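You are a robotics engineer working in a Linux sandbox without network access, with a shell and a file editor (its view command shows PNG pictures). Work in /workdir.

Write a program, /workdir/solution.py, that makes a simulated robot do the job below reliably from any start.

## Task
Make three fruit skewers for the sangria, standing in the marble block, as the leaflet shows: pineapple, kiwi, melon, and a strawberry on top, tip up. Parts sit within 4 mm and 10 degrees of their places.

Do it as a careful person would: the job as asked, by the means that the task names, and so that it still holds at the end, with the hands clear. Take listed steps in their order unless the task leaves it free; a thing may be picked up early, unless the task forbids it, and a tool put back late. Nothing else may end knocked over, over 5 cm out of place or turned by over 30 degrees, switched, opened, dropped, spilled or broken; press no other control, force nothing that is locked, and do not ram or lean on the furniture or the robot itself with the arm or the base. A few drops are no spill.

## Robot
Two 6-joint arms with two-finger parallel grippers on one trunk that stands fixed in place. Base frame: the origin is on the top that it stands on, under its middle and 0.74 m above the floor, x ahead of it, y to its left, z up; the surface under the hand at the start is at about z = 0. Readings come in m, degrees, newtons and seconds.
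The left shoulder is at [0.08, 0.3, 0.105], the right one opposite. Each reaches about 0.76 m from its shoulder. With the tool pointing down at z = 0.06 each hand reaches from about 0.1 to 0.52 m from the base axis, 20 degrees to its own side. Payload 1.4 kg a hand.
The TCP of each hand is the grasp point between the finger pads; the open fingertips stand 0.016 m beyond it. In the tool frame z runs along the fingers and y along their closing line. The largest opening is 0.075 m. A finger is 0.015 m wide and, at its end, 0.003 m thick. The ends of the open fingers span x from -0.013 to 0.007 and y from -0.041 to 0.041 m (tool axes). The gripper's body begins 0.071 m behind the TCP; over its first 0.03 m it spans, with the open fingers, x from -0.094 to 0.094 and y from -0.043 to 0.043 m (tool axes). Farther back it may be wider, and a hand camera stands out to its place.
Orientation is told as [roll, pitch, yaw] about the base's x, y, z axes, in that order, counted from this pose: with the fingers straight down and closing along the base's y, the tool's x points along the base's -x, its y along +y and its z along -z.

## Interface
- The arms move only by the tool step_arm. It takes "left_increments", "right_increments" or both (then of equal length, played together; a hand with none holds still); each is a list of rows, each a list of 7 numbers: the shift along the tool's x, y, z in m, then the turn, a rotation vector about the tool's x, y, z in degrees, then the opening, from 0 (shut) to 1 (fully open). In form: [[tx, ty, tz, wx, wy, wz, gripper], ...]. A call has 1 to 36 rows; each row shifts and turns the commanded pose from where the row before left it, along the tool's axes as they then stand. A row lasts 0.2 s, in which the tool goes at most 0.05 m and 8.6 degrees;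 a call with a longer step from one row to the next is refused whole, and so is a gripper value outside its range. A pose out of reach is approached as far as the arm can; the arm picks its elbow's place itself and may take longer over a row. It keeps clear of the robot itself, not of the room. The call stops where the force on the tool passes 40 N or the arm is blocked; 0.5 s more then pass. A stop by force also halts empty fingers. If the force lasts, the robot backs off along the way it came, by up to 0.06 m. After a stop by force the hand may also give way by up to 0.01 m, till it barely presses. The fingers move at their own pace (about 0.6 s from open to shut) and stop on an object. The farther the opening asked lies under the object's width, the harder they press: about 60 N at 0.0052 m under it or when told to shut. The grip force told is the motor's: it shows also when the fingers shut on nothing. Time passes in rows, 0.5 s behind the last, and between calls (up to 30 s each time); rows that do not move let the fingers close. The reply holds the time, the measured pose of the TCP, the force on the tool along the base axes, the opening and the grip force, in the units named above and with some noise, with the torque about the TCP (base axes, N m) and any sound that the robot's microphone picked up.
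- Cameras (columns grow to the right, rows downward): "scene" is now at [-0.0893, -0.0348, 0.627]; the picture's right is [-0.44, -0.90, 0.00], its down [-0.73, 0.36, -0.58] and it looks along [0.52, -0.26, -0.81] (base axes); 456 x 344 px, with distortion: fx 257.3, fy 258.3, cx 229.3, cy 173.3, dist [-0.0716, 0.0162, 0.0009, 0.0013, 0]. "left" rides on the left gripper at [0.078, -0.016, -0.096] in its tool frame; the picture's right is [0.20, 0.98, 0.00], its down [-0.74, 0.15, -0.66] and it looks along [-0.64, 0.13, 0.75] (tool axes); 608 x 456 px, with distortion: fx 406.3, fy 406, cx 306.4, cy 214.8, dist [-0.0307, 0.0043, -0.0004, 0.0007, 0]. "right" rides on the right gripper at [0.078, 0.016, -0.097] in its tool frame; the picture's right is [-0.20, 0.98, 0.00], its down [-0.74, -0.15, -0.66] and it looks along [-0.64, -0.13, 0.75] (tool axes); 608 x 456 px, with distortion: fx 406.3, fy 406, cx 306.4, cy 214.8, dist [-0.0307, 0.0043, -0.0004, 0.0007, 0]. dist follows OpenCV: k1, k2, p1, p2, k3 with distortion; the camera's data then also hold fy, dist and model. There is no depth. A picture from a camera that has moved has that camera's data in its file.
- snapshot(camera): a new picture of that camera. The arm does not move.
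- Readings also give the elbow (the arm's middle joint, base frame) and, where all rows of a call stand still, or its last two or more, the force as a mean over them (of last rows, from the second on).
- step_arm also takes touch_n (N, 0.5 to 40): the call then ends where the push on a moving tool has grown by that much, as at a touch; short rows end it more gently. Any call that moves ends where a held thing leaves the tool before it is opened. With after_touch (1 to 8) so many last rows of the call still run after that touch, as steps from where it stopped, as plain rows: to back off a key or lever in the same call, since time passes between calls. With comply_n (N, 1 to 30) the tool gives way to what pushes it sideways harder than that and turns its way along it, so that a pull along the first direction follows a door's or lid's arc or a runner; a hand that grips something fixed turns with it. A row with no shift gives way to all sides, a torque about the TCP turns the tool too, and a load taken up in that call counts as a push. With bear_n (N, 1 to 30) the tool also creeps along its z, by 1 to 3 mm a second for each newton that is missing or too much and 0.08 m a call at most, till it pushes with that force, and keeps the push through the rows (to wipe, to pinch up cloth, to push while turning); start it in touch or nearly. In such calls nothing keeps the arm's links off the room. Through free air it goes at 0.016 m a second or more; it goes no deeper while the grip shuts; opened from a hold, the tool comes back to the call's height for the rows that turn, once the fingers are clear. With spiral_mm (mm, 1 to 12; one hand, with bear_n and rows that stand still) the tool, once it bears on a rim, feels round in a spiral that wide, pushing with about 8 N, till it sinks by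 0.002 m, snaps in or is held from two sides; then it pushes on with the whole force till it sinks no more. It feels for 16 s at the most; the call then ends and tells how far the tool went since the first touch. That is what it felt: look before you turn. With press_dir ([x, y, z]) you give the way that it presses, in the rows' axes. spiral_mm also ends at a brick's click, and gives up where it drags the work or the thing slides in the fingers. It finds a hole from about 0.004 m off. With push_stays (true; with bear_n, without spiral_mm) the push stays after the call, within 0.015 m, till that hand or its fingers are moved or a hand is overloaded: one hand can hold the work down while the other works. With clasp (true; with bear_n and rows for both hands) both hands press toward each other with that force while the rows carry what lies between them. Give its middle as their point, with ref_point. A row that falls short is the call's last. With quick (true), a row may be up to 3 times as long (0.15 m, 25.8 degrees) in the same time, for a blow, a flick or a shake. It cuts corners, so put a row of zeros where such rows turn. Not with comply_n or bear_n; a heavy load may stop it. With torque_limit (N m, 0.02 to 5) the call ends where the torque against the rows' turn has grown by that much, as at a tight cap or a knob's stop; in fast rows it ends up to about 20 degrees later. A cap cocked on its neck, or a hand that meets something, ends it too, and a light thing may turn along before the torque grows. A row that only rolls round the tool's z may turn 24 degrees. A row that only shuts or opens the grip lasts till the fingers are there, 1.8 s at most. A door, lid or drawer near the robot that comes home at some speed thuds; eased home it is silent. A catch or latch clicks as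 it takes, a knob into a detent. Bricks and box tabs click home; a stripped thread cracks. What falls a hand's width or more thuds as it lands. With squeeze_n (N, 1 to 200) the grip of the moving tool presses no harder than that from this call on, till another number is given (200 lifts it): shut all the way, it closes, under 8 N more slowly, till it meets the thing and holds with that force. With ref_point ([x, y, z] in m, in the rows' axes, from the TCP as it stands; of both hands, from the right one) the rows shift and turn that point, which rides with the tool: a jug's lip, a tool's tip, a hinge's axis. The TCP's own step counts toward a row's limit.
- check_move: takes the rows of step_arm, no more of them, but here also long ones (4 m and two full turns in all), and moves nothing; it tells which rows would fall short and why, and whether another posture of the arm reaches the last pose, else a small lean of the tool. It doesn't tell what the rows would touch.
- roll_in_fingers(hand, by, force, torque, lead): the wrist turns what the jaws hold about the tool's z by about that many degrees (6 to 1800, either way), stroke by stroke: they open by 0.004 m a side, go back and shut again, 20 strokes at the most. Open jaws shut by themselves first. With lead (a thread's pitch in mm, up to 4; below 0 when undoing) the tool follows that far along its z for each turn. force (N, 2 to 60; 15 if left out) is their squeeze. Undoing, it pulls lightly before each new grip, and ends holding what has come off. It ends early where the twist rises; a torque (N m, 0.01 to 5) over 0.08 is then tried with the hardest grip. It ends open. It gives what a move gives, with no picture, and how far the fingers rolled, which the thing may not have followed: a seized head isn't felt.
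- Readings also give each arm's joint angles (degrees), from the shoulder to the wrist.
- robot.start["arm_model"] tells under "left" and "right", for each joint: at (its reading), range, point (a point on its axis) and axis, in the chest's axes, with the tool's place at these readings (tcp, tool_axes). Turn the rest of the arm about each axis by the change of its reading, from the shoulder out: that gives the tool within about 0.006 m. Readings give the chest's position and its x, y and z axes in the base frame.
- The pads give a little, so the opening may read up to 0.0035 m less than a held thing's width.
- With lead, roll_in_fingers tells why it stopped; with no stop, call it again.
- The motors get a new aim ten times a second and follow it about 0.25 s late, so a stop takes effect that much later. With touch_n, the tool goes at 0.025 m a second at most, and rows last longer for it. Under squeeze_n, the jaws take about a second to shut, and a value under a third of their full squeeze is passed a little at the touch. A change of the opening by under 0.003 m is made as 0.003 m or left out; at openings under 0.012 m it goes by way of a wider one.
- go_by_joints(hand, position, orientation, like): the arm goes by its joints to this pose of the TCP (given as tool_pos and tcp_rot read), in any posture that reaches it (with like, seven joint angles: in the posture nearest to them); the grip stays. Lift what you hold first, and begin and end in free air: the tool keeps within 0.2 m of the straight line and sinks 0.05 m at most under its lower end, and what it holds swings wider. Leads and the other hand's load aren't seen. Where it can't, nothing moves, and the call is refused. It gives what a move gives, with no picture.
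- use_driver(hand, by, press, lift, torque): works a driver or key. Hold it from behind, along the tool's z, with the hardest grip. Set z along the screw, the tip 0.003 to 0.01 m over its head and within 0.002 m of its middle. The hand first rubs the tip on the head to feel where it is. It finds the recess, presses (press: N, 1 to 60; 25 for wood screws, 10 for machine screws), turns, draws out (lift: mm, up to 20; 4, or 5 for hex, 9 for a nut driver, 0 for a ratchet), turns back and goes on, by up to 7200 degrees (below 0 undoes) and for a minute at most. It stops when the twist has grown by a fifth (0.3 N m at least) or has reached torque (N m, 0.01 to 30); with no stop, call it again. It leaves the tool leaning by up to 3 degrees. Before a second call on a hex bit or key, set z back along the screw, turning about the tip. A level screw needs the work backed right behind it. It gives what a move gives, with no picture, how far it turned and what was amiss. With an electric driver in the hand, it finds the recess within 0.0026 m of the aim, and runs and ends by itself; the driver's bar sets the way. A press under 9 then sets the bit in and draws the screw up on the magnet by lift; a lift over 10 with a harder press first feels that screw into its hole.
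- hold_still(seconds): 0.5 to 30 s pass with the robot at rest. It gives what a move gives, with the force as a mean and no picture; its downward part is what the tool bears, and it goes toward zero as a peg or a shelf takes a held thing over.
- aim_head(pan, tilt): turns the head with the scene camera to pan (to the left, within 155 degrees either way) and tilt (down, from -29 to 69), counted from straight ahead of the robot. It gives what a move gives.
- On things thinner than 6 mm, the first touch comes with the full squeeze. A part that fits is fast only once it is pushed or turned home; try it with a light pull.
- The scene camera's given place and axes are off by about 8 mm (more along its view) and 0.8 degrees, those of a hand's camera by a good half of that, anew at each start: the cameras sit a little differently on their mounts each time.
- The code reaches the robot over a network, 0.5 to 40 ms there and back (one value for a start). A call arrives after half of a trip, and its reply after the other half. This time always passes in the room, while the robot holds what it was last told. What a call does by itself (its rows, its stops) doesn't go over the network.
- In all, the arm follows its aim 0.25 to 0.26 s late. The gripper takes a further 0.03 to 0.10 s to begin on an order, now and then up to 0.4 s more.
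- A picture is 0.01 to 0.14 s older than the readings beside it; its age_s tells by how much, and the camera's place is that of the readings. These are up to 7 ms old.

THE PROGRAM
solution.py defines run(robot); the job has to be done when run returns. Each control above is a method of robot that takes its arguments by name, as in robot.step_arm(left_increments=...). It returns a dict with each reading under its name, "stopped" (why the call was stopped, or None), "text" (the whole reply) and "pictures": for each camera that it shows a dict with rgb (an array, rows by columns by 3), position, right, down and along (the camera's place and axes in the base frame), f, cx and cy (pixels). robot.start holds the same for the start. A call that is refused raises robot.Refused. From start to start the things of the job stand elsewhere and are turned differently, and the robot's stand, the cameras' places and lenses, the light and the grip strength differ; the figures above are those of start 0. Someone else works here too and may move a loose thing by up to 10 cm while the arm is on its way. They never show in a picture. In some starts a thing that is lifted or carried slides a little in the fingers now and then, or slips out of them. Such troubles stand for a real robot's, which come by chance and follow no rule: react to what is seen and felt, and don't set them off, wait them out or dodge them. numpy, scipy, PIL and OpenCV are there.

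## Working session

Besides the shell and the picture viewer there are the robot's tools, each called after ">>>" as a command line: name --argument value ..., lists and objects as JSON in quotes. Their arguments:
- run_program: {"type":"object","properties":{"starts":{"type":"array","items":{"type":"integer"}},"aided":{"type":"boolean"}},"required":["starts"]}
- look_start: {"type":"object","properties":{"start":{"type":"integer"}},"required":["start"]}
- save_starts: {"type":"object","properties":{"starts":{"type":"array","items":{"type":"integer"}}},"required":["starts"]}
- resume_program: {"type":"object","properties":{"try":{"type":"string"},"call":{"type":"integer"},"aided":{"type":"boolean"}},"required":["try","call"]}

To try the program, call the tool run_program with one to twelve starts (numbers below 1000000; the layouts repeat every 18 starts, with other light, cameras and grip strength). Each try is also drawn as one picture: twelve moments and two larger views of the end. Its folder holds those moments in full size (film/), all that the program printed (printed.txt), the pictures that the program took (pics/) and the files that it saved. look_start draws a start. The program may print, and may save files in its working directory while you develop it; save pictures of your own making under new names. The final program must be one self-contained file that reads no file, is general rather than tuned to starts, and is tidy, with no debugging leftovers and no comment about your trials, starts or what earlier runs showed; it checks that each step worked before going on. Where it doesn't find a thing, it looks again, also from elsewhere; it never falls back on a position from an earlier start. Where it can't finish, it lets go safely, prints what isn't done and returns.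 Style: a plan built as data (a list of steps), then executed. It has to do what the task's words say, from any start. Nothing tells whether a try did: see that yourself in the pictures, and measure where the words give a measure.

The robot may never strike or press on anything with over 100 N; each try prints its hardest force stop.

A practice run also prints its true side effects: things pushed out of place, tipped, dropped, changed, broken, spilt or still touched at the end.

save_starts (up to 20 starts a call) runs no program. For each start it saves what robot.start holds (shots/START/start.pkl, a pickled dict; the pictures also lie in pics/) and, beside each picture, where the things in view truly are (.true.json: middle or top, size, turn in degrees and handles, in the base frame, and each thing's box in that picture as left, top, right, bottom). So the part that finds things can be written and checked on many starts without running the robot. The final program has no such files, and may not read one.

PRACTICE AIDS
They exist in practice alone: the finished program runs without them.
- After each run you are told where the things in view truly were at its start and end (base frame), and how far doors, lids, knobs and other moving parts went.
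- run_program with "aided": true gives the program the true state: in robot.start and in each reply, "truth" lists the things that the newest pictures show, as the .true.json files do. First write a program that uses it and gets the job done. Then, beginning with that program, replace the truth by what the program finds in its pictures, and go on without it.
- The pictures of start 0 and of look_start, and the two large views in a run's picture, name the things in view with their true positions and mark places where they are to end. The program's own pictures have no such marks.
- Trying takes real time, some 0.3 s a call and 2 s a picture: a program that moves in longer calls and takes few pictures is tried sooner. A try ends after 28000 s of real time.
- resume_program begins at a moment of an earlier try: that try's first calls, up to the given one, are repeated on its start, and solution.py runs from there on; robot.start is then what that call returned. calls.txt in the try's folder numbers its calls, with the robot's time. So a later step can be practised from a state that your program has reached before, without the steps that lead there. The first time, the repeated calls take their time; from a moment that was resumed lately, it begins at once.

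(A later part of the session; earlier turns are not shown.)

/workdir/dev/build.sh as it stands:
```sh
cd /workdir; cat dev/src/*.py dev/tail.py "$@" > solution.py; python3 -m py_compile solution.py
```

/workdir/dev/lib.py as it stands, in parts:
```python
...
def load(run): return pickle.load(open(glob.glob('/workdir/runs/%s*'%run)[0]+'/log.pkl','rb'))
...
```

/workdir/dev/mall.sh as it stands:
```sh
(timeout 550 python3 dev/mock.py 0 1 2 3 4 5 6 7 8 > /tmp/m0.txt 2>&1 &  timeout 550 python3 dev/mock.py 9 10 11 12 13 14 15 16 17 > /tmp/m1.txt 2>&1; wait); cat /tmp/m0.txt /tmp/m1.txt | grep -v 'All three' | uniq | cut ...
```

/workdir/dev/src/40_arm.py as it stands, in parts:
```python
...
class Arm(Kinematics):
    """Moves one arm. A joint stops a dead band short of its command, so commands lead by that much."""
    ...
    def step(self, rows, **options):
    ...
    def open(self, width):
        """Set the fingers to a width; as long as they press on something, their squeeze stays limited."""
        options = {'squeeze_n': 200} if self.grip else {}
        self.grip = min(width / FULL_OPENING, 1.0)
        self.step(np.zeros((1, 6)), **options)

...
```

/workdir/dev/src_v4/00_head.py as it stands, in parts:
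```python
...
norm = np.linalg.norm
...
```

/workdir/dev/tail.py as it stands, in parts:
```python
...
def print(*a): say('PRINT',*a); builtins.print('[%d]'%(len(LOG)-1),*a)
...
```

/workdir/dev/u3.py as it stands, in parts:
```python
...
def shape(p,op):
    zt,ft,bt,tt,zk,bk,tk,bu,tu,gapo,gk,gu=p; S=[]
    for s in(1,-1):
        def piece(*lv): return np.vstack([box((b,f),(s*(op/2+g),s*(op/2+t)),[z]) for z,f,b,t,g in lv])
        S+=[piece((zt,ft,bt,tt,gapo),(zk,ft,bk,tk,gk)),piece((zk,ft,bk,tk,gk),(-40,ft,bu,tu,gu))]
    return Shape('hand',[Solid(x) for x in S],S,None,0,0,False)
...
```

```bash
cd /workdir && cat > dev/inject.py <<'E'


# practice only: let parts go at chosen moments
DROPS={('skewer',1):'start',('skewer',3):'engaged',('pineapple',1):'lifted',('kiwi',1):'engaged',('kiwi',3):'lifted',('melon',1):'lifted',('strawberry',1):'lifted',('strawberry',3):'engaged'}
COUNT={}; PEND=[None]
_hold=Arm.hold
def hold(self,thing,grasp):
    _hold(self,thing,grasp); n=COUNT[thing.shape.name]=COUNT.get(thing.shape.name,0)+1; PEND[0]=DROPS.get((thing.shape.name,n))
Arm.hold=hold
def drop(self):
    print('(test: letting go of the %s, %s)'%(self.load.shape.name,PEND[0])); PEND[0]=None
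    self.robot.step_arm(**{self.side+'_increments':[[0,0,0,0,0,0,(self.opening+0.006)/0.075]]*3})
    self.step(np.zeros((3,6))); self.step(np.zeros((3,6)))
_f2=Arm.follow
def follow2(self,legs,stride=0.033):
    if self.load and PEND[0]=='start': drop(self)
    _f2(self,legs,stride)
    if self.load and (PEND[0]=='lifted' or PEND[0]=='engaged' and stride==0.004): drop(self)
Arm.follow=follow2
E
bash dev/build.sh && bash dev/mall.sh 2>&1 | tail -20 | cut -c1-150; bash dev/build.sh dev/inject.py
```

```text
0 calls 286 pics 100 rows 1817 34s Rsk13 Rsk18 Rsk13 Rpi24 Rpi24 Rpi30 Rki24 Rki30 Rki24 Rme24 Rme24 Rme30 Rst24 Rst24 Rst24
1 calls 287 pics 100 rows 2002 28s Rsk13 Rsk18 Rsk18 Rpi18 Rpi24 Rpi30 Rki24 Rki24 Rki30 Rme24 Rme24 Rme30 Rst24 Rst24 Rst30
2 calls 286 pics 100 rows 1973 30s Rsk13 Rsk18 Rsk13 Rpi12 Rpi24 Rpi30 Rki24 Rki24 Rki30 Rme24 Rme24 Rme30 Rst30 Rst24 Rst30
3 calls 305 pics 106 rows 2300 35s Lsk23 Rsk18 Rsk13 Rpi24 Rpi30 Rpi42 Rki24 Rki24 Lki30 Lme24 Lme24 Rme24 Rst30 Rst24 Rst30
4 calls 287 pics 100 rows 2058 28s Rsk13 Rsk18 Rsk18 Rpi18 Rpi30 Rpi30 Rki24 Rki24 Rki30 Rme24 Rme24 Rme30 Rst24 Rst24 Rst30
5 calls 286 pics 100 rows 1891 29s Rsk13 Rsk13 Rsk13 Rpi24 Rpi30 Rpi30 Rki24 Rki30 Rki24 Rme24 Rme24 Rme24 Rst30 Rst24 Rst24
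6 calls 288 pics 100 rows 2028 29s Rsk13 Rsk18 Rsk18 Rpi24 Rpi24 Rpi30 Rki24 Rki24 Rki30 Rme24 Rme30 Rme30 Rst24 Rst24 Rst30
7 calls 285 pics 100 rows 1884 31s Rsk13 Rsk18 Rsk18 Rpi24 Rpi30 Rpi30 Rki24 Rki30 Rki30 Rme24 Rme24 Rme30 Rst30 Rst24 Rst30
8 calls 287 pics 100 rows 1975 30s Rsk13 Rsk13 Rsk13 Rpi24 Rpi24 Rpi30 Rki24 Rki24 Rki30 Rme24 Rme30 Rme30 Rst24 Rst24 Rst30
9 calls 343 pics 109 rows 2705 43s Rsk23 Rsk23 Lsk23 Lpi36 Rpi30 Lpi18 Lki30 Rki24 Rki24 Lme30 Lme24 Rme-12 Rme24 Rst24 Lst24 Rst24
10 calls 285 pics 100 rows 1918 28s Rsk13 Rsk18 Rsk13 Rpi18 Rpi30 Rpi30 Rki24 Rki24 Rki30 Rme24 Rme24 Rme30 Rst30 Rst30 Rst30
11 calls 286 pics 100 rows 1971 29s Rsk13 Rsk23 Rsk13 Rpi24 Rpi24 Rpi30 Rki24 Rki24 Rki30 Rme24 Rme24 Rme30 Rst24 Rst24 Rst30
12 calls 300 pics 106 rows 2136 35s Rsk13 Rsk13 Rsk13 Rpi24 Rpi24 Rpi12 Rki24 Rki24 Lki24 Lme24 Lme24 Rme24 Rst24 Rst24 Rst30
13 calls 287 pics 100 rows 1963 28s Rsk13 Rsk13 Rsk13 Rpi24 Rpi24 Rpi30 Rki24 Rki30 Rki30 Rme24 Rme24 Rme30 Rst24 Rst24 Rst30
14 calls 287 pics 100 rows 1941 27s Lsk18 Lsk18 Lsk18 Lpi18 Lpi18 Lpi30 Lki24 Lki30 Lki30 Lme24 Lme30 Lme24 Lst24 Lst36 Lst42
15 calls 289 pics 100 rows 2068 28s Rsk13 Rsk23 Rsk18 Rpi18 Rpi24 Rpi30 Rki24 Rki24 Rki30 Rme24 Rme24 Rme30 Rst24 Rst24 Rst30
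16 calls 287 pics 100 rows 2045 31s Rsk13 Rsk18 Rsk18 Rpi24 Rpi24 Rpi30 Rki24 Rki24 Rki30 Rme24 Rme24 Rme30 Rst24 Rst24 Rst30
17 calls 286 pics 100 rows 2056 28s Rsk13 Rsk18 Rsk13 Rpi24 Rpi24 Rpi30 Rki24 Rki24 Rki30 Rme24 Rme24 Rme30 Rst30 Rst24 Rst30
```

>>> run_program --starts '[90,91,94]'

```text
start 90: the program ran to its end; ended at 829 s after 573 calls; force stops 0; side effects: none; picture: runs/023_start90/film.png
truly, at the start (base frame, m): marble skewer block middle [0.341, -0.313, 0.016], turned 100.0 degrees; skewer middle [0.448, -0.267, 0.086], turned -90.0 degrees; pineapple chunk middle [0.192, -0.02, 0.015], turned 92.0 degrees; kiwi round middle [0.349, -0.55, 0.013], turned 97.0 degrees; melon ball middle [0.329, -0.108, 0.017], turned 58.0 degrees; hulled strawberry middle [0.371, -0.623, 0.021], turned 63.0 degrees; skewer middle [0.448, -0.322, 0.086], turned -90.0 degrees; pineapple chunk middle [0.186, -0.096, 0.015], turned 24.0 degrees; kiwi round middle [0.418, -0.529, 0.013], turned 29.0 degrees; melon ball middle [0.264, -0.027, 0.017], turned -10.0 degrees; hulled strawberry middle [0.44, -0.602, 0.021], turned -5.0 degrees; skewer middle [0.448, -0.377, 0.086], turned -88.0 degrees; pineapple chunk middle [0.28, -0.571, 0.015], turned -22.0 degrees; kiwi round middle [0.336, -0.033, 0.013], turned -61.0 degrees; melon ball middle [0.302, -0.643, 0.017], turned -56.0 degrees; hulled strawberry middle [0.257, -0.102, 0.021], turned -95.0 degrees
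truly, at the end (base frame, m): marble skewer block middle [0.341, -0.313, 0.016], turned 100.0 degrees; kiwi round middle [0.328, -0.24, 0.085], turned 121.0 degrees; melon ball middle [0.339, -0.314, 0.104], turned 28.0 degrees; hulled strawberry middle [0.353, -0.388, 0.132], turned 43.0 degrees; kiwi round middle [0.341, -0.314, 0.085], turned 49.0 degrees; melon ball middle [0.328, -0.24, 0.104], turned -51.0 degrees; hulled strawberry middle [0.34, -0.314, 0.132], turned 0.0 degrees; kiwi round middle [0.354, -0.387, 0.085], turned -113.0 degrees; melon ball middle [0.355, -0.387, 0.104], turned -36.0 degrees; hulled strawberry middle [0.327, -0.24, 0.132], turned -130.0 degrees
[43] (test: letting go of the skewer, start)
[120] (test: letting go of the skewer, engaged)
[144] (test: letting go of the pineapple, lifted)
[146] pineapple 1: the pineapple slipped out of the fingers
[260] (test: letting go of the kiwi, engaged)
[262] kiwi 1: the kiwi slipped out of the fingers
[310] (test: letting go of the kiwi, lifted)
[312] kiwi 3: the kiwi slipped out of the fingers
[357] (test: letting go of the melon, lifted)
[359] melon 1: the melon slipped out of the fingers
[467] (test: letting go of the strawberry, lifted)
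[469] strawberry 1: the strawberry slipped out of the fingers
[532] (test: letting go of the strawberry, engaged)
[534] strawberry 2: the strawberry slipped out of the fingers
[573] All three skewers are made.

start 91: the program ran to its end; ended at 939 s after 573 calls; force stops 0; side effects: none; picture: runs/023_start91/film.png
truly, at the start (base frame, m): marble skewer block middle [0.263, -0.355, 0.016], turned -26.0 degrees; skewer middle [0.438, -0.27, 0.086], turned -76.0 degrees; pineapple chunk middle [0.172, -0.051, 0.015], turned 103.0 degrees; kiwi round middle [0.302, -0.55, 0.013], turned 89.0 degrees; melon ball middle [0.324, -0.11, 0.017], turned 69.0 degrees; hulled strawberry middle [0.314, -0.625, 0.021], turned 55.0 degrees; skewer middle [0.451, -0.323, 0.086], turned -76.0 degrees; pineapple chunk middle [0.181, -0.126, 0.015], turned 35.0 degrees; kiwi round middle [0.373, -0.538, 0.013], turned 21.0 degrees; melon ball middle [0.244, -0.043, 0.017], turned 1.0 degrees; hulled strawberry middle [0.385, -0.613, 0.021], turned -13.0 degrees; skewer middle [0.464, -0.377, 0.086], turned -76.0 degrees; pineapple chunk middle [0.231, -0.562, 0.015], turned -30.0 degrees; kiwi round middle [0.315, -0.035, 0.013], turned -50.0 degrees; melon ball middle [0.243, -0.637, 0.017], turned -64.0 degrees; hulled strawberry middle [0.252, -0.118, 0.021], turned -84.0 degrees
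truly, at the end (base frame, m): marble skewer block middle [0.264, -0.355, 0.016], turned -26.0 degrees; pineapple chunk middle [0.196, -0.323, 0.067], turned -24.0 degrees; kiwi round middle [0.196, -0.322, 0.085], turned 95.0 degrees; melon ball middle [0.196, -0.322, 0.104], turned 15.0 degrees; hulled strawberry middle [0.271, -0.359, 0.132], turned 94.0 degrees; kiwi round middle [0.331, -0.389, 0.085], turned 44.0 degrees; melon ball middle [0.331, -0.388, 0.104], turned -61.0 degrees; hulled strawberry middle [0.332, -0.389, 0.132], turned -42.0 degrees; skewer middle [0.268, -0.358, 0.09], turned -128.0 degrees; kiwi round middle [0.267, -0.358, 0.085], turned -102.0 degrees; melon ball middle [0.268, -0.358, 0.104], turned -44.0 degrees; hulled strawberry middle [0.196, -0.322, 0.132], turned -130.0 degrees
[44] (test: letting go of the skewer, start)
[105] (test: letting go of the skewer, engaged)
[111] skewer 3: the skewer is not where it was thought to be
[119] skewer 3: the skewer is not where it was thought to be
[127] skewer 3: the skewer is not where it was thought to be
[138] skewer 3: something is in the way of the skewer
[140] skewer 3: the skewer is not where it was thought to be
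[179] (test: letting go of the pineapple, lifted)
[181] pineapple 1: the pineapple slipped out of the fingers
[286] (test: letting go of the kiwi, engaged)
[288] kiwi 1: the kiwi slipped out of the fingers
[333] (test: letting go of the kiwi, lifted)
[335] kiwi 3: the kiwi slipped out of the fingers
[380] (test: letting go of the melon, lifted)
[382] melon 1: the melon slipped out of the fingers
[478] (test: letting go of the strawberry, lifted)
[480] strawberry 1: the strawberry slipped out of the fingers
[534] (test: letting go of the strawberry, engaged)
[536] strawberry 2: the strawberry slipped out of the fingers
[573] All three skewers are made.

start 94: the program ran to its end; ended at 853 s after 537 calls; force stops 0; side effects: none; picture: runs/023_start94/film.png
truly, at the start (base frame, m): marble skewer block middle [0.237, -0.28, 0.016], turned 163.0 degrees; skewer middle [0.448, -0.309, 0.086], turned -101.0 degrees; pineapple chunk middle [0.19, -0.039, 0.015], turned 111.0 degrees; kiwi round middle [0.261, -0.554, 0.013], turned 94.0 degrees; melon ball middle [0.349, -0.078, 0.017], turned 77.0 degrees; hulled strawberry middle [0.279, -0.627, 0.021], turned 60.0 degrees; skewer middle [0.438, -0.363, 0.086], turned -101.0 degrees; pineapple chunk middle [0.209, -0.113, 0.015], turned 43.0 degrees; kiwi round middle [0.331, -0.536, 0.013], turned 26.0 degrees; melon ball middle [0.26, -0.022, 0.017], turned 9.0 degrees; hulled strawberry middle [0.349, -0.61, 0.021], turned -8.0 degrees; skewer middle [0.427, -0.417, 0.086], turned -101.0 degrees; pineapple chunk middle [0.191, -0.571, 0.015], turned -25.0 degrees; kiwi round middle [0.33, -0.004, 0.013], turned -42.0 degrees; melon ball middle [0.209, -0.644, 0.017], turned -59.0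 degrees; hulled strawberry middle [0.279, -0.095, 0.021], turned -76.0 degrees
truly, at the end (base frame, m): marble skewer block middle [0.237, -0.28, 0.016], turned 162.0 degrees; kiwi round middle [0.237, -0.28, 0.085], turned 152.0 degrees; melon ball middle [0.309, -0.302, 0.104], turned 91.0 degrees; hulled strawberry middle [0.237, -0.28, 0.132], turned 122.0 degrees; kiwi round middle [0.309, -0.303, 0.085], turned 56.0 degrees; melon ball middle [0.164, -0.258, 0.104], turned -26.0 degrees; hulled strawberry middle [0.309, -0.302, 0.132], turned -33.0 degrees; kiwi round middle [0.165, -0.257, 0.085], turned -58.0 degrees; melon ball middle [0.236, -0.281, 0.104], turned 14.0 degrees; hulled strawberry middle [0.165, -0.257, 0.132], turned -95.0 degrees
[43] (test: letting go of the skewer, start)
[108] (test: letting go of the skewer, engaged)
[132] (test: letting go of the pineapple, lifted)
[134] pineapple 1: the pineapple slipped out of the fingers
[241] (test: letting go of the kiwi, engaged)
[243] kiwi 1: the kiwi slipped out of the fingers
[289] (test: letting go of the kiwi, lifted)
[291] kiwi 3: the kiwi slipped out of the fingers
[333] (test: letting go of the melon, lifted)
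[335] melon 1: the melon slipped out of the fingers
[396] melon 3: the melon is not where it was thought to be
[440] (test: letting go of the strawberry, lifted)
[442] strawberry 1: the strawberry slipped out of the fingers
[497] (test: letting go of the strawberry, engaged)
[499] strawberry 2: the strawberry slipped out of the fingers
[537] All three skewers are made.
```

```bash
cd /workdir && grep -E "^(9[5-9]|1[0-7][0-9]) " runs/023_start91/log.txt | cut -c1-200
```

```text
95 shut [(3.4, 22.4), (3.4, 22.0)]
96   move r 1 legs to [-3. 20. 78. 66. 97. 22.] [ 449. -322.  138.] off [-0.3 -0.2  0.2] F [-4.7, 1.1, -2.5]
97   move r 3 legs to [ -6. -34. 121.  79. 101.  36.] [ 194. -319.  153.] off [ 0.2 -0.8 -0.6] F [1.1, -2.0, 2.0]
98   look r sk 0.93/229 c0 | bl 1.00/150 c0 | sk 0.92/149 c0 | sk 0.91/117 c0 | ho 0.96/167 c2 | pi 1.00/55 p0.6 c0 | H[ 0.5 -0.  -0.4] -19
99   move r 1 legs to [ -5. -36. 126.  76. 102.  37.] [ 195. -319.  137.] off [ 0.1 -0.3 -0. ] F [1.6, -1.6, 2.0]
103 settle 4 calls, left [-0.2  0.1  1.4]
104   look r sk 0.96/237 c0 | bl 1.00/166 c0 | sk 0.89/125 c0 | sk 0.89/94 c0 | pi 1.00/56 p0.6 c0 | ho 0.95/162 c2 | H[ 0.4 -0.  -0.5] -19
105   move r 1 legs to [ -5. -36. 128.  74. 102.  37.] [ 195. -318.  125.] off [ 0.2 -0.9  0.2] F [0.4, -0.1, 2.3]
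105 PRINT (test: letting go of the skewer, engaged)
109   look r sk 0.39/88 c4 sk? 0.90/204 c138 sk? 0.92/199 c22 X| sk 0.38/86 c4 sk? 0.53/128 c27 sk? 0.93/201 c22 X| bl 0.99/174 c1 | sk 0.91/124 c0 | sk 0.90/94 c0 | ho 0.95/147 c1 | pi 1.00/56 p0.6 c
110   move r 1 legs to [ -5. -35. 124.  77. 102.  36.] [ 196. -319.  140.] off [-0.2 -0.1  1.1] F [-1.3, -0.4, -2.9]
111   look r sk 0.46/121 c1 sk? 0.85/209 c119 sk? 0.95/217 c23 X| sk 0.43/107 c1 sk? 0.77/159 c89 sk? 0.95/217 c23 X| bl 1.00/159 c1 | sk 0.92/133 c0 | sk 0.89/99 c0 | pi 1.00/56 p0.6 c0 | ho 0.97/166
111 PRINT skewer 3: the skewer is not where it was thought to be
112   move r 1 legs to [ -5. -31. 112.  86. 101.  36.] [ 197. -320.  188.] off [-1.4  0.2 -0.2] F [-1.8, -0.6, -3.6]
113   move r 1 legs to [-128.   22.   57.   72.   90.    0.] [-205. -639.  215.] off [-0.1  0.3  3.2] F [3.6, 3.5, -3.8]
115 survey [ 265.7 -356.1] [ 453.  -324.4]
116   move r 1 legs to [  0. -37. 120.  83.  95.  17.] [ 176. -303.  160.] off [0.5 1.6 1.3] F [0.7, -1.6, 1.3]
117   look r sk 0.30/71 c8 sk? 0.75/188 c123 sk? 0.92/207 c45 X| sk 0.30/71 c9 sk? 0.56/115 c111 sk? 0.92/207 c45 X| bl 0.99/162 c1 | sk 0.86/48 c0 | sk hid| pi 1.00/63 p0.4 c0 | ki 0.98/56 p0.4 c0 | 
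118   move r 1 legs to [ -5. -35. 122.  79. 102.  37.] [ 193. -317.  153.] off [ 2.1 -1.8 -0.3] F [-1.6, 1.5, 3.0]
119   look r sk 0.38/97 c27 sk? 0.40/98 c4 sk? 0.95/208 c44 X| sk 0.39/98 c28 sk? 0.35/84 c4 sk? 0.95/196 c45 X| bl 0.96/153 c2 | sk 0.92/142 c0 | sk 0.88/107 c0 | ho 0.96/172 c2 | pi 0.98/53 p0.6 c0 
119 PRINT skewer 3: the skewer is not where it was thought to be
120   move r 1 legs to [ -5. -32. 112.  86. 101.  37.] [ 194. -318.  185.] off [-0.7  0.8  0.7] F [-1.4, 2.1, -5.7]
121   move r 1 legs to [-128.   22.   57.   72.   90.    0.] [-206. -641.  216.] off [0.3 1.9 2.6] F [4.0, 3.9, -3.7]
123 survey [ 265.7 -356.2] [ 452.9 -324.3]
124   move r 1 legs to [ -1. -36. 118.  85.  96.  22.] [ 177. -302.  169.] off [-1.5 -0.9  0.4] F [0.0, -2.9, 0.5]
125   look r sk 0.32/82 c42 sk? 0.87/213 c199 sk? 0.93/208 c45 X| sk 0.35/90 c43 sk? 0.26/63 c4 sk? 0.91/200 c45 X| bl 0.97/161 c0 | sk 0.87/26 c0 | sk hid| pi 1.00/58 p0.5 c0 | ki 0.98/53 p0.4 c0 | H
126   move r 1 legs to [ -5. -35. 122.  79. 102.  37.] [ 194. -319.  153.] off [ 0.7 -0.2 -0.6] F [-0.9, 2.3, 2.9]
127   look r sk 0.40/111 c33 sk? 0.37/83 c17 sk? 0.95/210 c44 X| sk 0.38/105 c32 sk? 0.35/86 c5 sk? 0.95/209 c45 X| bl 0.97/147 c0 | sk 0.92/146 c0 | sk 0.90/114 c0 | ho 0.97/170 c1 | pi 1.00/54 p0.6 
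127 PRINT skewer 3: the skewer is not where it was thought to be
128   move r 1 legs to [ -5. -32. 112.  86. 102.  37.] [ 195. -319.  186.] off [-0.9 -0.1 -0.2] F [-0.5, 0.5, -3.8]
129   move r 1 legs to [-128.   22.   57.   72.   90.    0.] [-206. -641.  216.] off [1.  0.9 2.7] F [4.8, 3.9, -4.3]
131 survey [ 265.7 -356.3] [ 452.9 -324.4]
132   move r 1 legs to [  4. -36. 116.  85.  96.  21.] [ 181. -294.  176.] off [-2.3 -0.6 -0. ] F [1.7, -2.4, 3.0]
133   look r sk 0.31/73 c21 sk? 0.37/81 c18 sk? 0.93/212 c51 X| sk 0.32/74 c20 sk? 0.36/77 c9 sk? 0.94/213 c52 X| bl 1.00/156 c0 | sk 0.87/97 c0 | sk hid| pi 1.00/62 p0.5 c0 | ki 1.00/56 p0.4 c0 | H[ 
134   move r 1 legs to [ -9.  28.  66.  76. 106.  55.] [ 459. -373.  147.] off [ 5.   2.1 -7.4] F [-8.3, 0.2, 0.7]
135   look r sk 0.21/46 c20 sk? 0.39/101 c5 sk? 0.92/205 c46 X| sk 0.20/45 c16 sk? 0.38/97 c3 sk? 0.35/79 c48 X| bl 0.96/26 c3 | ki 1.00/71 p0.9 c1 | ki 1.00/60 p0.8 c1 | st 0.83/45 p0.6 c0 | st 0.89/
136 settle 1 calls, left [ 4.5  2.4 -7.2]
137   move r 1 legs to [ -9.  27.  67.  76. 106.  56.] [ 459. -374.  147.] off [ 1.9 -0.5 -6.1] F [3.4, -0.6, 6.2]
138   move r 1 legs to [ -9.  28.  66.  76. 106.  55.] [ 460. -375.  146.] off [ 3.5  1.2 -7.1] F [-6.8, 1.1, 3.0]
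138 PRINT skewer 3: something is in the way of the skewer
139   move r 2 legs to [ -6. -35. 122.  78.  99.  29.] [ 203. -314.  150.] off [-8.8 -6.5  2.2] F [-0.5, 1.8, 6.3]
140   look r sk 0.24/59 c27 sk? 0.43/113 c11 sk? 0.31/66 c15 X| sk 0.24/54 c20 sk? 0.43/111 c12 sk? 0.33/70 c19 X| bl 0.97/149 c6 | sk 0.87/53 c0 | sk 0.85/52 c0 | pi 1.00/58 p0.6 c1 | ho 0.96/208 c3 
140 PRINT skewer 3: the skewer is not where it was thought to be
141   move r 1 legs to [ -5. -31. 110.  85.  98.  31.] [ 205. -315.  191.] off [-1.7  1.3  5. ] F [-1.6, 0.7, -2.4]
142   move r 1 legs to [-128.   22.   57.   72.   90.    0.] [-206. -633.  214.] off [ 1.1 -6.7  5.5] F [3.4, 3.5, -3.0]
144 survey [ 265.7 -356.5] [ 452.9 -324.5]
145   move r 2 legs to [ 12. -31. 118.  82. 108.  57.] [ 211. -284.  160.] off [-3.8 -1.7  0.6] F [1.9, -1.6, 2.4]
146   look r sk 0.22/50 c35 sk? 0.36/89 c13 sk? 0.31/79 c6 X| sk 0.22/50 c39 sk? 0.38/98 c11 sk? 0.39/94 c6 X| bl 0.97/186 c1 | sk 0.84/37 c0 | sk 0.85/75 c0 | ho 0.98/203 c7 | pi 0.98/51 p0.7 c0 | H[
147   move r 1 legs to [ -4. -33. 121.  82. 105.  51.] [ 197. -318.  151.] off [-1.  -1.3  1.7] F [1.7, 2.5, 2.7]
148   look r sk 0.19/43 c25 sk? 0.41/108 c9 sk? 0.26/64 c8 X| sk 0.97/174 c2 | bl 1.00/168 c0 | sk 0.92/192 c0 | sk 0.92/173 c0 | ho 0.96/99 c5 | pi 1.00/52 p0.7 c0 | H[15.4  0.  15.6] -37
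149   move r 1 legs to [ 18. -40. 125.  83. 125.  71.] [ 197. -321.  155.] off [-0.6  0.5  1.1] F [0.4, 1.0, 2.2]
152 settle 3 calls, left [ 0.4 -0.1  0.3]
153   look r sk 0.96/174 c0 | bl 1.00/71 c0 | sk 0.93/226 c0 | sk 0.95/179 c0 | ho 0.97/117 c3 | pi 1.00/54 p0.7 c0 | H[15.1 -0.  16. ] -37
154   move r 1 legs to [ 19. -40. 128.  81. 126.  71.] [ 198. -320.  152.] off [-2.1  0.3 -6.4] F [0.1, -0.3, 8.1]
155   look r sk 0.95/186 c36 sk? 0.95/169 c0 | bl 0.99/72 c9 | sk 0.95/233 c8 | sk 0.93/177 c5 | pi 1.00/54 p0.6 c0 | ki 0.96/44 p0.3 c1 | H[15.2 -0.1 16. ] -39
156   move r 1 legs to [ 19. -39. 124.  84. 125.  69.] [ 197. -318.  161.] off [-0.9 -0.8  0.7] F [-0.3, 0.4, -4.2]
157   look r sk 0.95/168 c1 | bl 1.00/68 c3 | sk 0.92/215 c4 | sk 0.93/173 c3 | ho 0.98/123 c0 | pi 0.98/53 p0.7 c0 | H[15.2 -0.1 16. ] -39
158   move r 1 legs to [ 23. -39. 125.  86. 129.  76.] [ 195. -317.  156.] off [-0.7 -1.4  0.4] F [0.5, -2.5, 1.6]
160 settle 2 calls, left [ 0.2 -0.1  1.2]
161   look r sk 0.95/163 c0 | bl 1.00/69 c0 | sk 0.93/222 c3 | sk 0.95/180 c1 | pi 1.00/53 p0.7 c0 | ki 0.95/38 p0.3 c0 | H[15.1 -0.1 16.1] -39
162   move r 1 legs to [ 23. -40. 128.  84. 129.  77.] [ 195. -318.  146.] off [-0.6 -0.  -0.3] F [1.5, 0.6, 1.4]
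163   look r sk 0.96/166 c0 | bl 0.99/80 c5 | sk 0.94/236 c6 | sk 0.95/184 c4 | pi 0.96/51 p0.7 c0 | ki 0.93/37 p0.3 c0 | H[15.1 -0.1 16.1] -39
164   move r 1 legs to [ 23. -41. 132.  81. 129.  77.] [ 194. -317.  132.] off [ 0.4 -0.4  0.3] F [1.1, -0.6, 2.6]
166   move r 1 legs to [ 21. -41. 125.  87. 108.  60.] [ 162. -277.  146.] off [-0.7 -1.1 -0.1] F [0.8, -0.9, -4.1]
167   look r bl 1.00/211 c3 | sk 0.95/222 c0 | sk 0.93/171 c2 | sk 0.94/119 c2 | ho 0.97/171 c2 | pi 1.00/50 p0.4 c0 | 
167 choose pineapple hole 2 right at [174. -52.   5.] tilt 24 t=417s
169   move r 1 legs to [ 55. -13. 123.  54.  72. -43.] [183. -86.  95.] off [-0.8 -0.5 -1.1] F [0.1, -1.7, -0.2]
170   look r bl hid| pi 1.00/99 p0.9 c1 | me 0.99/82 p0.8 c0 | ki 1.00/68 p0.9 c1 | 
171   move r 1 legs to [ 59.  -8. 130.  41.  74. -39.] [177. -67.  46.] off [-0.2  1.4  1.9] F [1.8, -0.8, 1.7]
172   look r bl hid| pi 0.99/118 p0.9 c0 | me 0.99/103 p0.6 c0 | 
173   move r 1 legs to [ 60.  -7. 131.  40.  74. -39.] [176. -64.  40.] off [-0.4  0.5  0.8] F [0.8, 0.1, 2.3]
174   move r 1 legs to [ 60.  -6. 131.  38.  74. -39.] [175. -62.  36.] off [0.5 1.2 0.5] F [1.0, -0.6, 1.6]
175   move r 1 legs to [ 61.  -5. 132.  36.  74. -38.] [175. -60.  30.] off [-0.6  1.4  0.5] F [0.2, -0.2, 2.5]
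176   move r 1 legs to [ 61.  -4. 132.  35.  74. -38.] [174. -56.  25.] off [-0.1  0.7  0.1] F [0.5, -0.9, 1.8]
176 settle 0 calls, left [-0.1  0.7  0.1]
178 shut [(27.7, 6.4), (27.7, 6.1)]
179   move r 1 legs to [ 61.  -8. 124.  46.  74. -38.] [175. -56.  68.] off [-1.4  0.1  0.6] F [-0.8, 1.3, -2.6]
179 PRINT (test: letting go of the pineapple, lifted)
```

View /workdir/runs/023_start91/film.png

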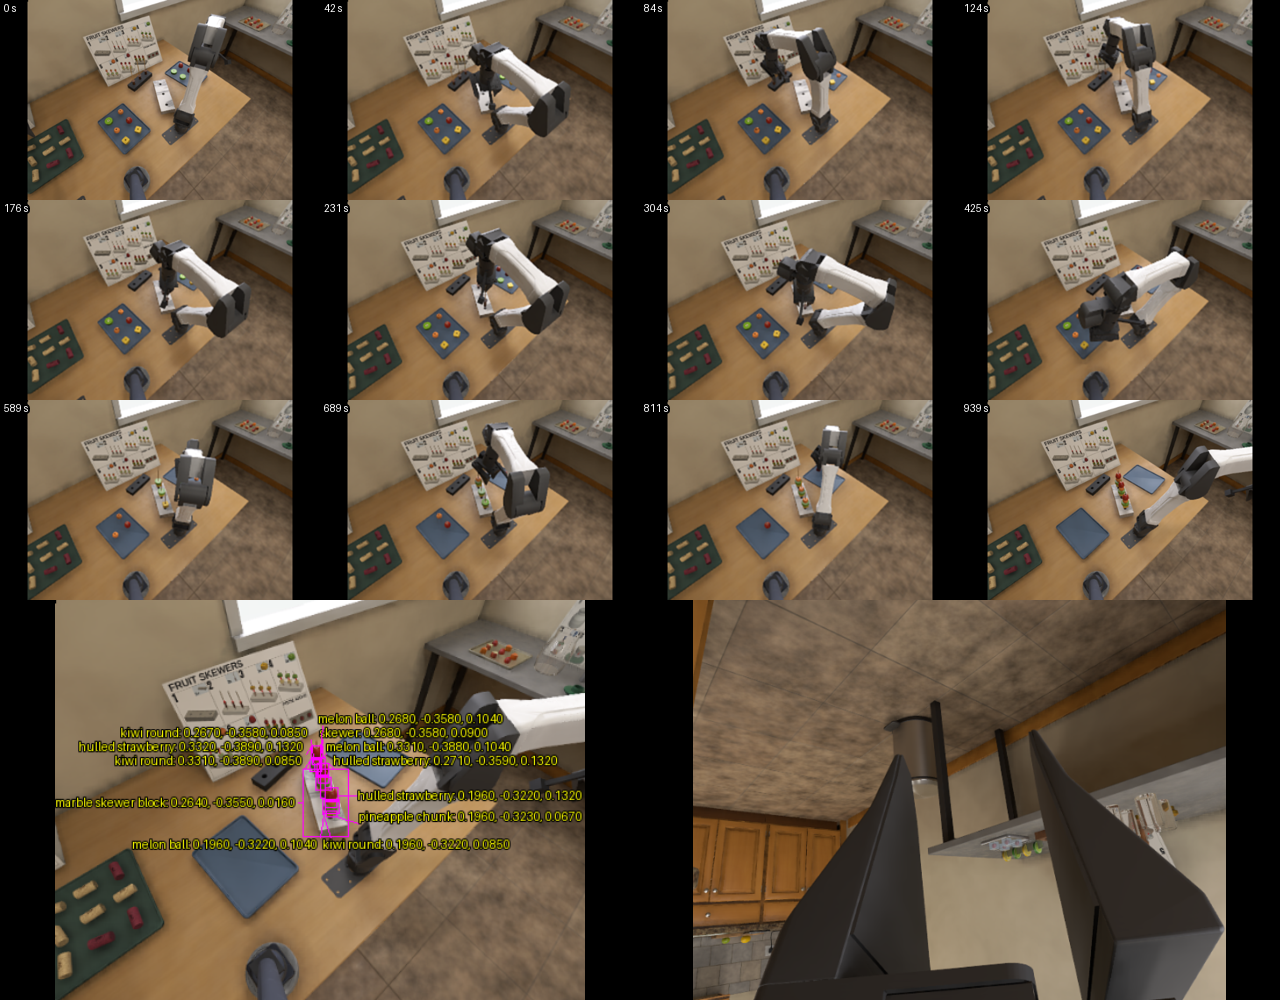

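```bash
cd /workdir && cat > dev/leans.py <<'E'
import pickle,sys,glob,numpy as np
np.set_printoptions(precision=1,suppress=True,linewidth=200)
def leans(st):
    B=[p for n,p,_ in st['things'] if n=='block']
    if not B: return {}
    B=B[0]; out={}
    for n,p,_ in st['things']:
        if n=='skewer':
            r=np.linalg.inv(B)@p
            for k,x in enumerate((-.075,0,.075)):
                if abs(r[0,3]-x)<.004 and abs(r[1,3])<.004 and abs(r[2,3]-.01)<.003:
                    out[k]=((r@(0,0,.08,1))[:2]-(x,0))*1e3
    return out
if __name__=='__main__':
  if len(sys.argv)>2:
    S=pickle.load(open(f'runs/{sys.argv[1]}/states.pkl','rb'))
    for c,st in S.items():
        if c>int(sys.argv[2]): print(c,leans(st))
  else:
    for d in sorted(glob.glob(f'runs/{sys.argv[1]}*/states.pkl')):
        S=pickle.load(open(d,'rb')); L=[leans(s) for s in S.values()]
        print(d[5:-11],'max',np.array([max([np.linalg.norm(l[k]) for l in L if k in l],default=-1) for k in range(3)]),'end',np.array([np.linalg.norm(v) for v in L[-1].values()]))
E
python3 dev/leans.py 023_start91 470; python3 dev/leans.py 02[123]
```

```text
485 {0: array([-0.5,  0.1]), 1: array([0.1, 0.7]), 2: array([ 0.6, -0.2])}
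487 {0: array([-0.5,  0.1]), 1: array([0.1, 0.7]), 2: array([ 0.6, -0.2])}
501 {0: array([-0.5,  0.1]), 1: array([0.1, 0.7]), 2: array([ 0.6, -0.2])}
506 {0: array([-0.5,  0.1]), 1: array([0.1, 0.7]), 2: array([ 0.6, -0.2])}
508 {0: array([-0.5,  0.1]), 1: array([0.1, 0.7]), 2: array([ 0.6, -0.2])}
513 {0: array([-0.5,  0.1]), 1: array([0.1, 0.7]), 2: array([ 0.6, -0.2])}
516 {0: array([-0.5,  0.1]), 1: array([0.1, 0.7]), 2: array([ 0.6, -0.2])}
518 {0: array([-0.5,  0.1]), 1: array([0.1, 0.7]), 2: array([ 0.6, -0.2])}
531 {0: array([-0.5,  0.1]), 1: array([0.1, 0.7]), 2: array([ 0.6, -0.2])}
533 {0: array([-0.5,  0.1]), 1: array([0.1, 0.7]), 2: array([ 0.7, -0.2])}
540 {0: array([-0.5,  0.1]), 1: array([0.1, 0.7]), 2: array([ 0.7, -0.2])}
542 {0: array([-0.5,  0.1]), 1: array([0.1, 0.6]), 2: array([ 0.7, -0.2])}
544 {0: array([-0.5,  0.1]), 1: array([0.1, 0.6]), 2: array([ 0.7, -0.2])}
547 {0: array([-0.5,  0.1]), 1: array([0.1, 0.6]), 2: array([ 0.7, -0.2])}
549 {0: array([-0.5,  0.1]), 1: array([0.1, 0.6]), 2: array([ 0.7, -0.2])}
562 {0: array([-0.5,  0.1]), 1: array([0.2, 0.6]), 2: array([ 0.7, -0.2])}
564 {0: array([-0.5,  0.1]), 1: array([0.2, 0.6]), 2: array([ 0.7, -0.3])}
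566 {0: array([-0.5,  0.2]), 1: array([0.2, 0.6]), 2: array([ 0.7, -0.3])}
571 {0: array([-0.5,  0.2]), 1: array([0.2, 0.6]), 2: array([ 0.7, -0.3])}
021_start62 max [0.6 0.5 0.6] end [0.6 0.4 0.5]
021_start72 max [0.5 0.6 0.7] end [0.1 0.6 0.6]
021_start74 max [0.6 0.5 0.5] end [0.4 0.5 0.3]
021_start75 max [0.8 0.7 0.5] end [0.7 0.6 0.4]
021_start81 max [0.4 0.7 0.9] end [0.3 0.5 0.4]
021_start90 max [1.  0.3 0.6] end [0.6 0.2 0.5]
021_start91 max [0.6 0.4 0.5] end [0.6 0.3 0.5]
021_start92 max [0.7 0.4 0.7] end [0.7 0.3 0.7]
021_start93 max [0.1 0.5 0.7] end [0.  0.3 0.5]
021_start94 max [0.4 0.8 1.1] end [0.3 0.5 0.4]
021_start95 max [0.7 0.5 0.7] end [0.5 0.5 0.4]
021_start96 max [0.4 0.5 0.7] end [0.4 0.5 0.6]
022_start100 max [0.7 0.5 0.4] end [0.7 0.5 0.4]
022_start101 max [0.7 0.6 0.4] end [0.5 0.6 0.3]
022_start102 max [1.9 1.1 1.2] end [0.5 0.8 0.5]
022_start103 max [0.5 0.6 0.6] end [0.5 0.6 0.4]
022_start104 max [0.7 0.2 0.6] end [0.5 0.2 0.6]
022_start105 max [0.9 0.8 0.8] end [0.7 0.5 0.8]
022_start106 max [0.5 0.8 0.6] end [0.3 0.7 0.3]
022_start107 max [1.  0.9 0.8] end [0.7 0.5 0.6]
022_start117 max [0.8 1.8 0.7] end [0.7 0.6 0.6]
022_start97 max [0.8 0.6 0.5] end [0.2 0.4 0.4]
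022_start98 max [0.4 0.5 0.6] end [0.4 0.2 0.6]
022_start99 max [1.1 1.  1. ] end [0.5 0.8 0.4]
023_start90 max [0.4 0.7 0.6] end [0.3 0.3 0.3]
023_start91 max [0.6 0.8 0.7] end [0.5 0.7 0.7]
023_start94 max [0.9 1.  0.7] end [0.8 0.7 0.7]
```

```bash
cd /workdir && grep -E "^(52[6-9]|5[3-7][0-9]) " runs/023_start91/log.txt | cut -c1-200
```

```text
526 settle 1 calls, left [-0.   0.5 -0.2]
528 shut [(30.4, 4.7), (30.4, 5.0)]
529   move r 1 legs to [-52.  15. 103.  34.  91.   2.] [ 313. -622.   69.] off [ 0.5 -1.2  0.5] F [0.2, 0.9, -3.3]
530   move r 2 legs to [-14. -28. 111.  69.  91.   3.] [ 260. -353.  200.] off [ 1.7 -1.   0.1] F [1.8, 1.5, 3.0]
531   look r st 0.86/97 p0.7 c0 | bl 0.92/23 c0 | sk 0.91/77 c0 | st 0.97/29 p0.8 c0 | me 0.96/24 p0.7 c1 | sk hid| ki 0.90/46 p0.7 c0 | H[ 0.9 -0.1  0.2] -30
532   move r 1 legs to [-15. -29. 112.  67.  91.   3.] [ 262. -355.  193.] off [-0.3  0.1  0.8] F [2.3, 1.1, 3.0]
532 settle 0 calls, left [-0.2  0.1  0.8]
533   look r st 0.92/106 p0.7 c0 | bl 1.00/27 c0 | sk 0.90/71 c0 | st 0.96/27 p0.8 c0 | me 0.92/23 p0.7 c1 | sk hid| ki 0.94/49 p0.7 c0 | H[ 0.9 -0.1  0.2] -30
534   move r 1 legs to [-15. -29. 115.  65.  91.   3.] [ 262. -355.  184.] off [ 0.3  0.6 -1.1] F [1.1, -1.6, 2.5]
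534 PRINT (test: letting go of the strawberry, engaged)
536 PRINT strawberry 2: the strawberry slipped out of the fingers
538   move r 1 legs to [-15. -31. 106.  76.  91.   3.] [ 241. -350.  224.] off [-0.8 -0.2  0.2] F [0.0, -0.5, -2.6]
539   move r 1 legs to [  4. -41. 114.  85. 102.  26.] [ 181. -310.  199.] off [-1.   0.8 -0.2] F [1.5, -2.1, 1.8]
540   look r bl 0.98/94 c2 | sk 0.77/20 c12 | st 0.93/54 p0.7 c16 | me 0.98/59 p0.7 c0 | sk 0.88/67 c0 | me 0.33/9 p0.5 c11 X| ki 0.57/27 p0.4 c17 X| 
541   move r 1 legs to [ -3. -37. 110.  86.  97.  17.] [ 186. -316.  207.] off [-0.1  0.7 -0.3] F [-0.5, 2.5, -3.9]
542   look r bl 0.97/100 c4 | sk 0.70/16 c15 | st 0.88/53 p0.7 c10 | me 1.00/51 p0.6 c1 | me 0.32/9 p0.4 c11 X| ki 0.51/24 p0.4 c14 X| pi 0.27/6 p0.2 c8 X| 
543   move r 2 legs to [ 54. -35. 127.  72.  95.  16.] [ 145. -184.  131.] off [ 1.  -0.5 -0.4] F [-0.3, 2.2, 2.1]
544   look r bl 1.00/19 c0 | 
544   discover st 0.98/62 p0.8 c0 | [('st', [252.0, -118.0])]
544 choose strawberry hole 0 right at [ 252. -118.    5.] tilt 30 t=1235s
546   move r 1 legs to [ 52. -27. 135.  46. 104.  28.] [ 213. -137.   88.] off [0.1 1.2 1.6] F [-1.3, 0.1, 0.8]
547   look r bl hid| st 0.99/93 p0.7 c1 | 
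548   move r 1 legs to [ 50. -22. 139.  35. 103.  26.] [ 230. -129.   58.] off [-0.2  0.4 -0.2] F [-0.5, 0.3, 2.3]
549   look r bl hid| st 0.95/106 p0.7 c0 | 
550   move r 1 legs to [ 49. -21. 140.  34. 103.  25.] [ 233. -127.   53.] off [-0.4 -0.9  0.2] F [-0.9, -0.5, -0.1]
551   move r 1 legs to [ 49. -20. 140.  32. 103.  25.] [ 235. -126.   49.] off [ 0.  -0.3 -0.3] F [-1.5, 0.8, 2.0]
552   move r 1 legs to [ 49. -19. 141.  30. 103.  25.] [ 237. -125.   43.] off [ 0.3 -0.2  0.4] F [-2.2, 1.2, 1.7]
553   move r 1 legs to [ 49. -18. 141.  29. 103.  25.] [ 241. -123.   40.] off [-0.6 -1.  -0.7] F [-1.0, 1.6, 1.5]
554   move r 1 legs to [ 48. -16. 142.  27. 102.  24.] [ 243. -122.   34.] off [-0.5 -1.2 -0.3] F [-0.5, 0.6, 1.9]
555   move r 1 legs to [ 48. -15. 142.  26. 102.  24.] [ 245. -120.   30.] off [-0.3 -1.3 -0.2] F [-2.5, 1.2, 2.3]
556   move r 1 legs to [ 48. -14. 143.  24. 102.  24.] [ 248. -120.   25.] off [-0.7 -1.  -0.5] F [-1.5, 0.7, 1.3]
557 settle 1 calls, left [ 0.2 -0.5  0.6]
559 shut [(30.7, 4.1), (30.7, 4.1)]
560   move r 1 legs to [ 47. -18. 135.  36. 100.  22.] [ 248. -120.   68.] off [-0.9 -0.   0. ] F [-1.5, 0.9, -2.5]
561   move r 2 legs to [ -4. -42. 115.  80.  98.  17.] [ 193. -322.  198.] off [ 0.7  0.6 -0.1] F [0.7, -1.4, 3.2]
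562   look r st 0.82/91 p0.6 c9 | bl 0.99/75 c6 | sk 0.90/76 c0 | st 0.79/22 p0.8 c2 | me 0.26/8 p0.4 c3 X| sk hid| ki 0.42/22 p0.4 c12 X| H[-1.4  0.  -1. ] -37
563   move r 1 legs to [  2. -49. 120.  75. 104.  21.] [ 193. -321.  191.] off [-0.2 -0.4  0.1] F [1.0, -2.4, 1.4]
563 settle 0 calls, left [-0.3 -0.1 -0.1]
564   look r st 0.80/90 p0.6 c1 | bl 0.96/49 c2 | sk 0.91/86 c1 | st 0.95/37 p0.8 c7 | me 0.26/9 p0.4 c12 X| sk hid| ki 0.44/23 p0.4 c24 X| H[-1.5 -0.  -0.9] -37
565   move r 1 legs to [  3. -50. 124.  73. 105.  21.] [ 193. -320.  179.] off [-0.7 -1.   0.8] F [1.7, -2.5, 3.3]
566   look r st 0.57/63 p0.7 c11 st? 0.69/72 p0.7 c6 | bl 0.98/52 c1 | sk 0.91/69 c1 | me 0.98/53 p0.6 c1 | st 0.92/24 p0.8 c2 | me 0.30/10 p0.4 c2 X| sk hid| H[-1.2 -0.1 -0.5] -42
567   move r 1 legs to [  4. -57. 129.  69. 106.  22.] [ 191. -321.  170.] off [ 0.3  0.3 -0.5] F [0.1, 3.1, 2.4]
569   move r 1 legs to [ 15. -55. 118.  81. 113.  31.] [ 172. -314.  210.] off [-1.1 -0.9 -0.3] F [-0.5, -2.9, -2.6]
570   move r 1 legs to [  9. -50. 122.  84.  98.  19.] [ 153. -296.  169.] off [-0.2 -0.1  0.1] F [-0.3, 0.8, 1.4]
571   look r bl 0.98/112 c0 | sk 0.84/36 c2 | st 0.86/70 p0.6 c0 | me 0.91/29 p0.7 c1 | ki 0.86/56 p0.7 c1 | pi 0.97/36 p0.8 c3 | st 0.78/21 p0.5 c4 | 
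573   move r 2 legs to [-128.   22.   57.   72.   90.    0.] [-204. -639.  221.] off [-0.9 -0.5 -1.8] F [-2.7, -3.6, 3.8]
573 PRINT All three skewers are made.
573 cpu 102.500389934 real 1298.1173901557922
```

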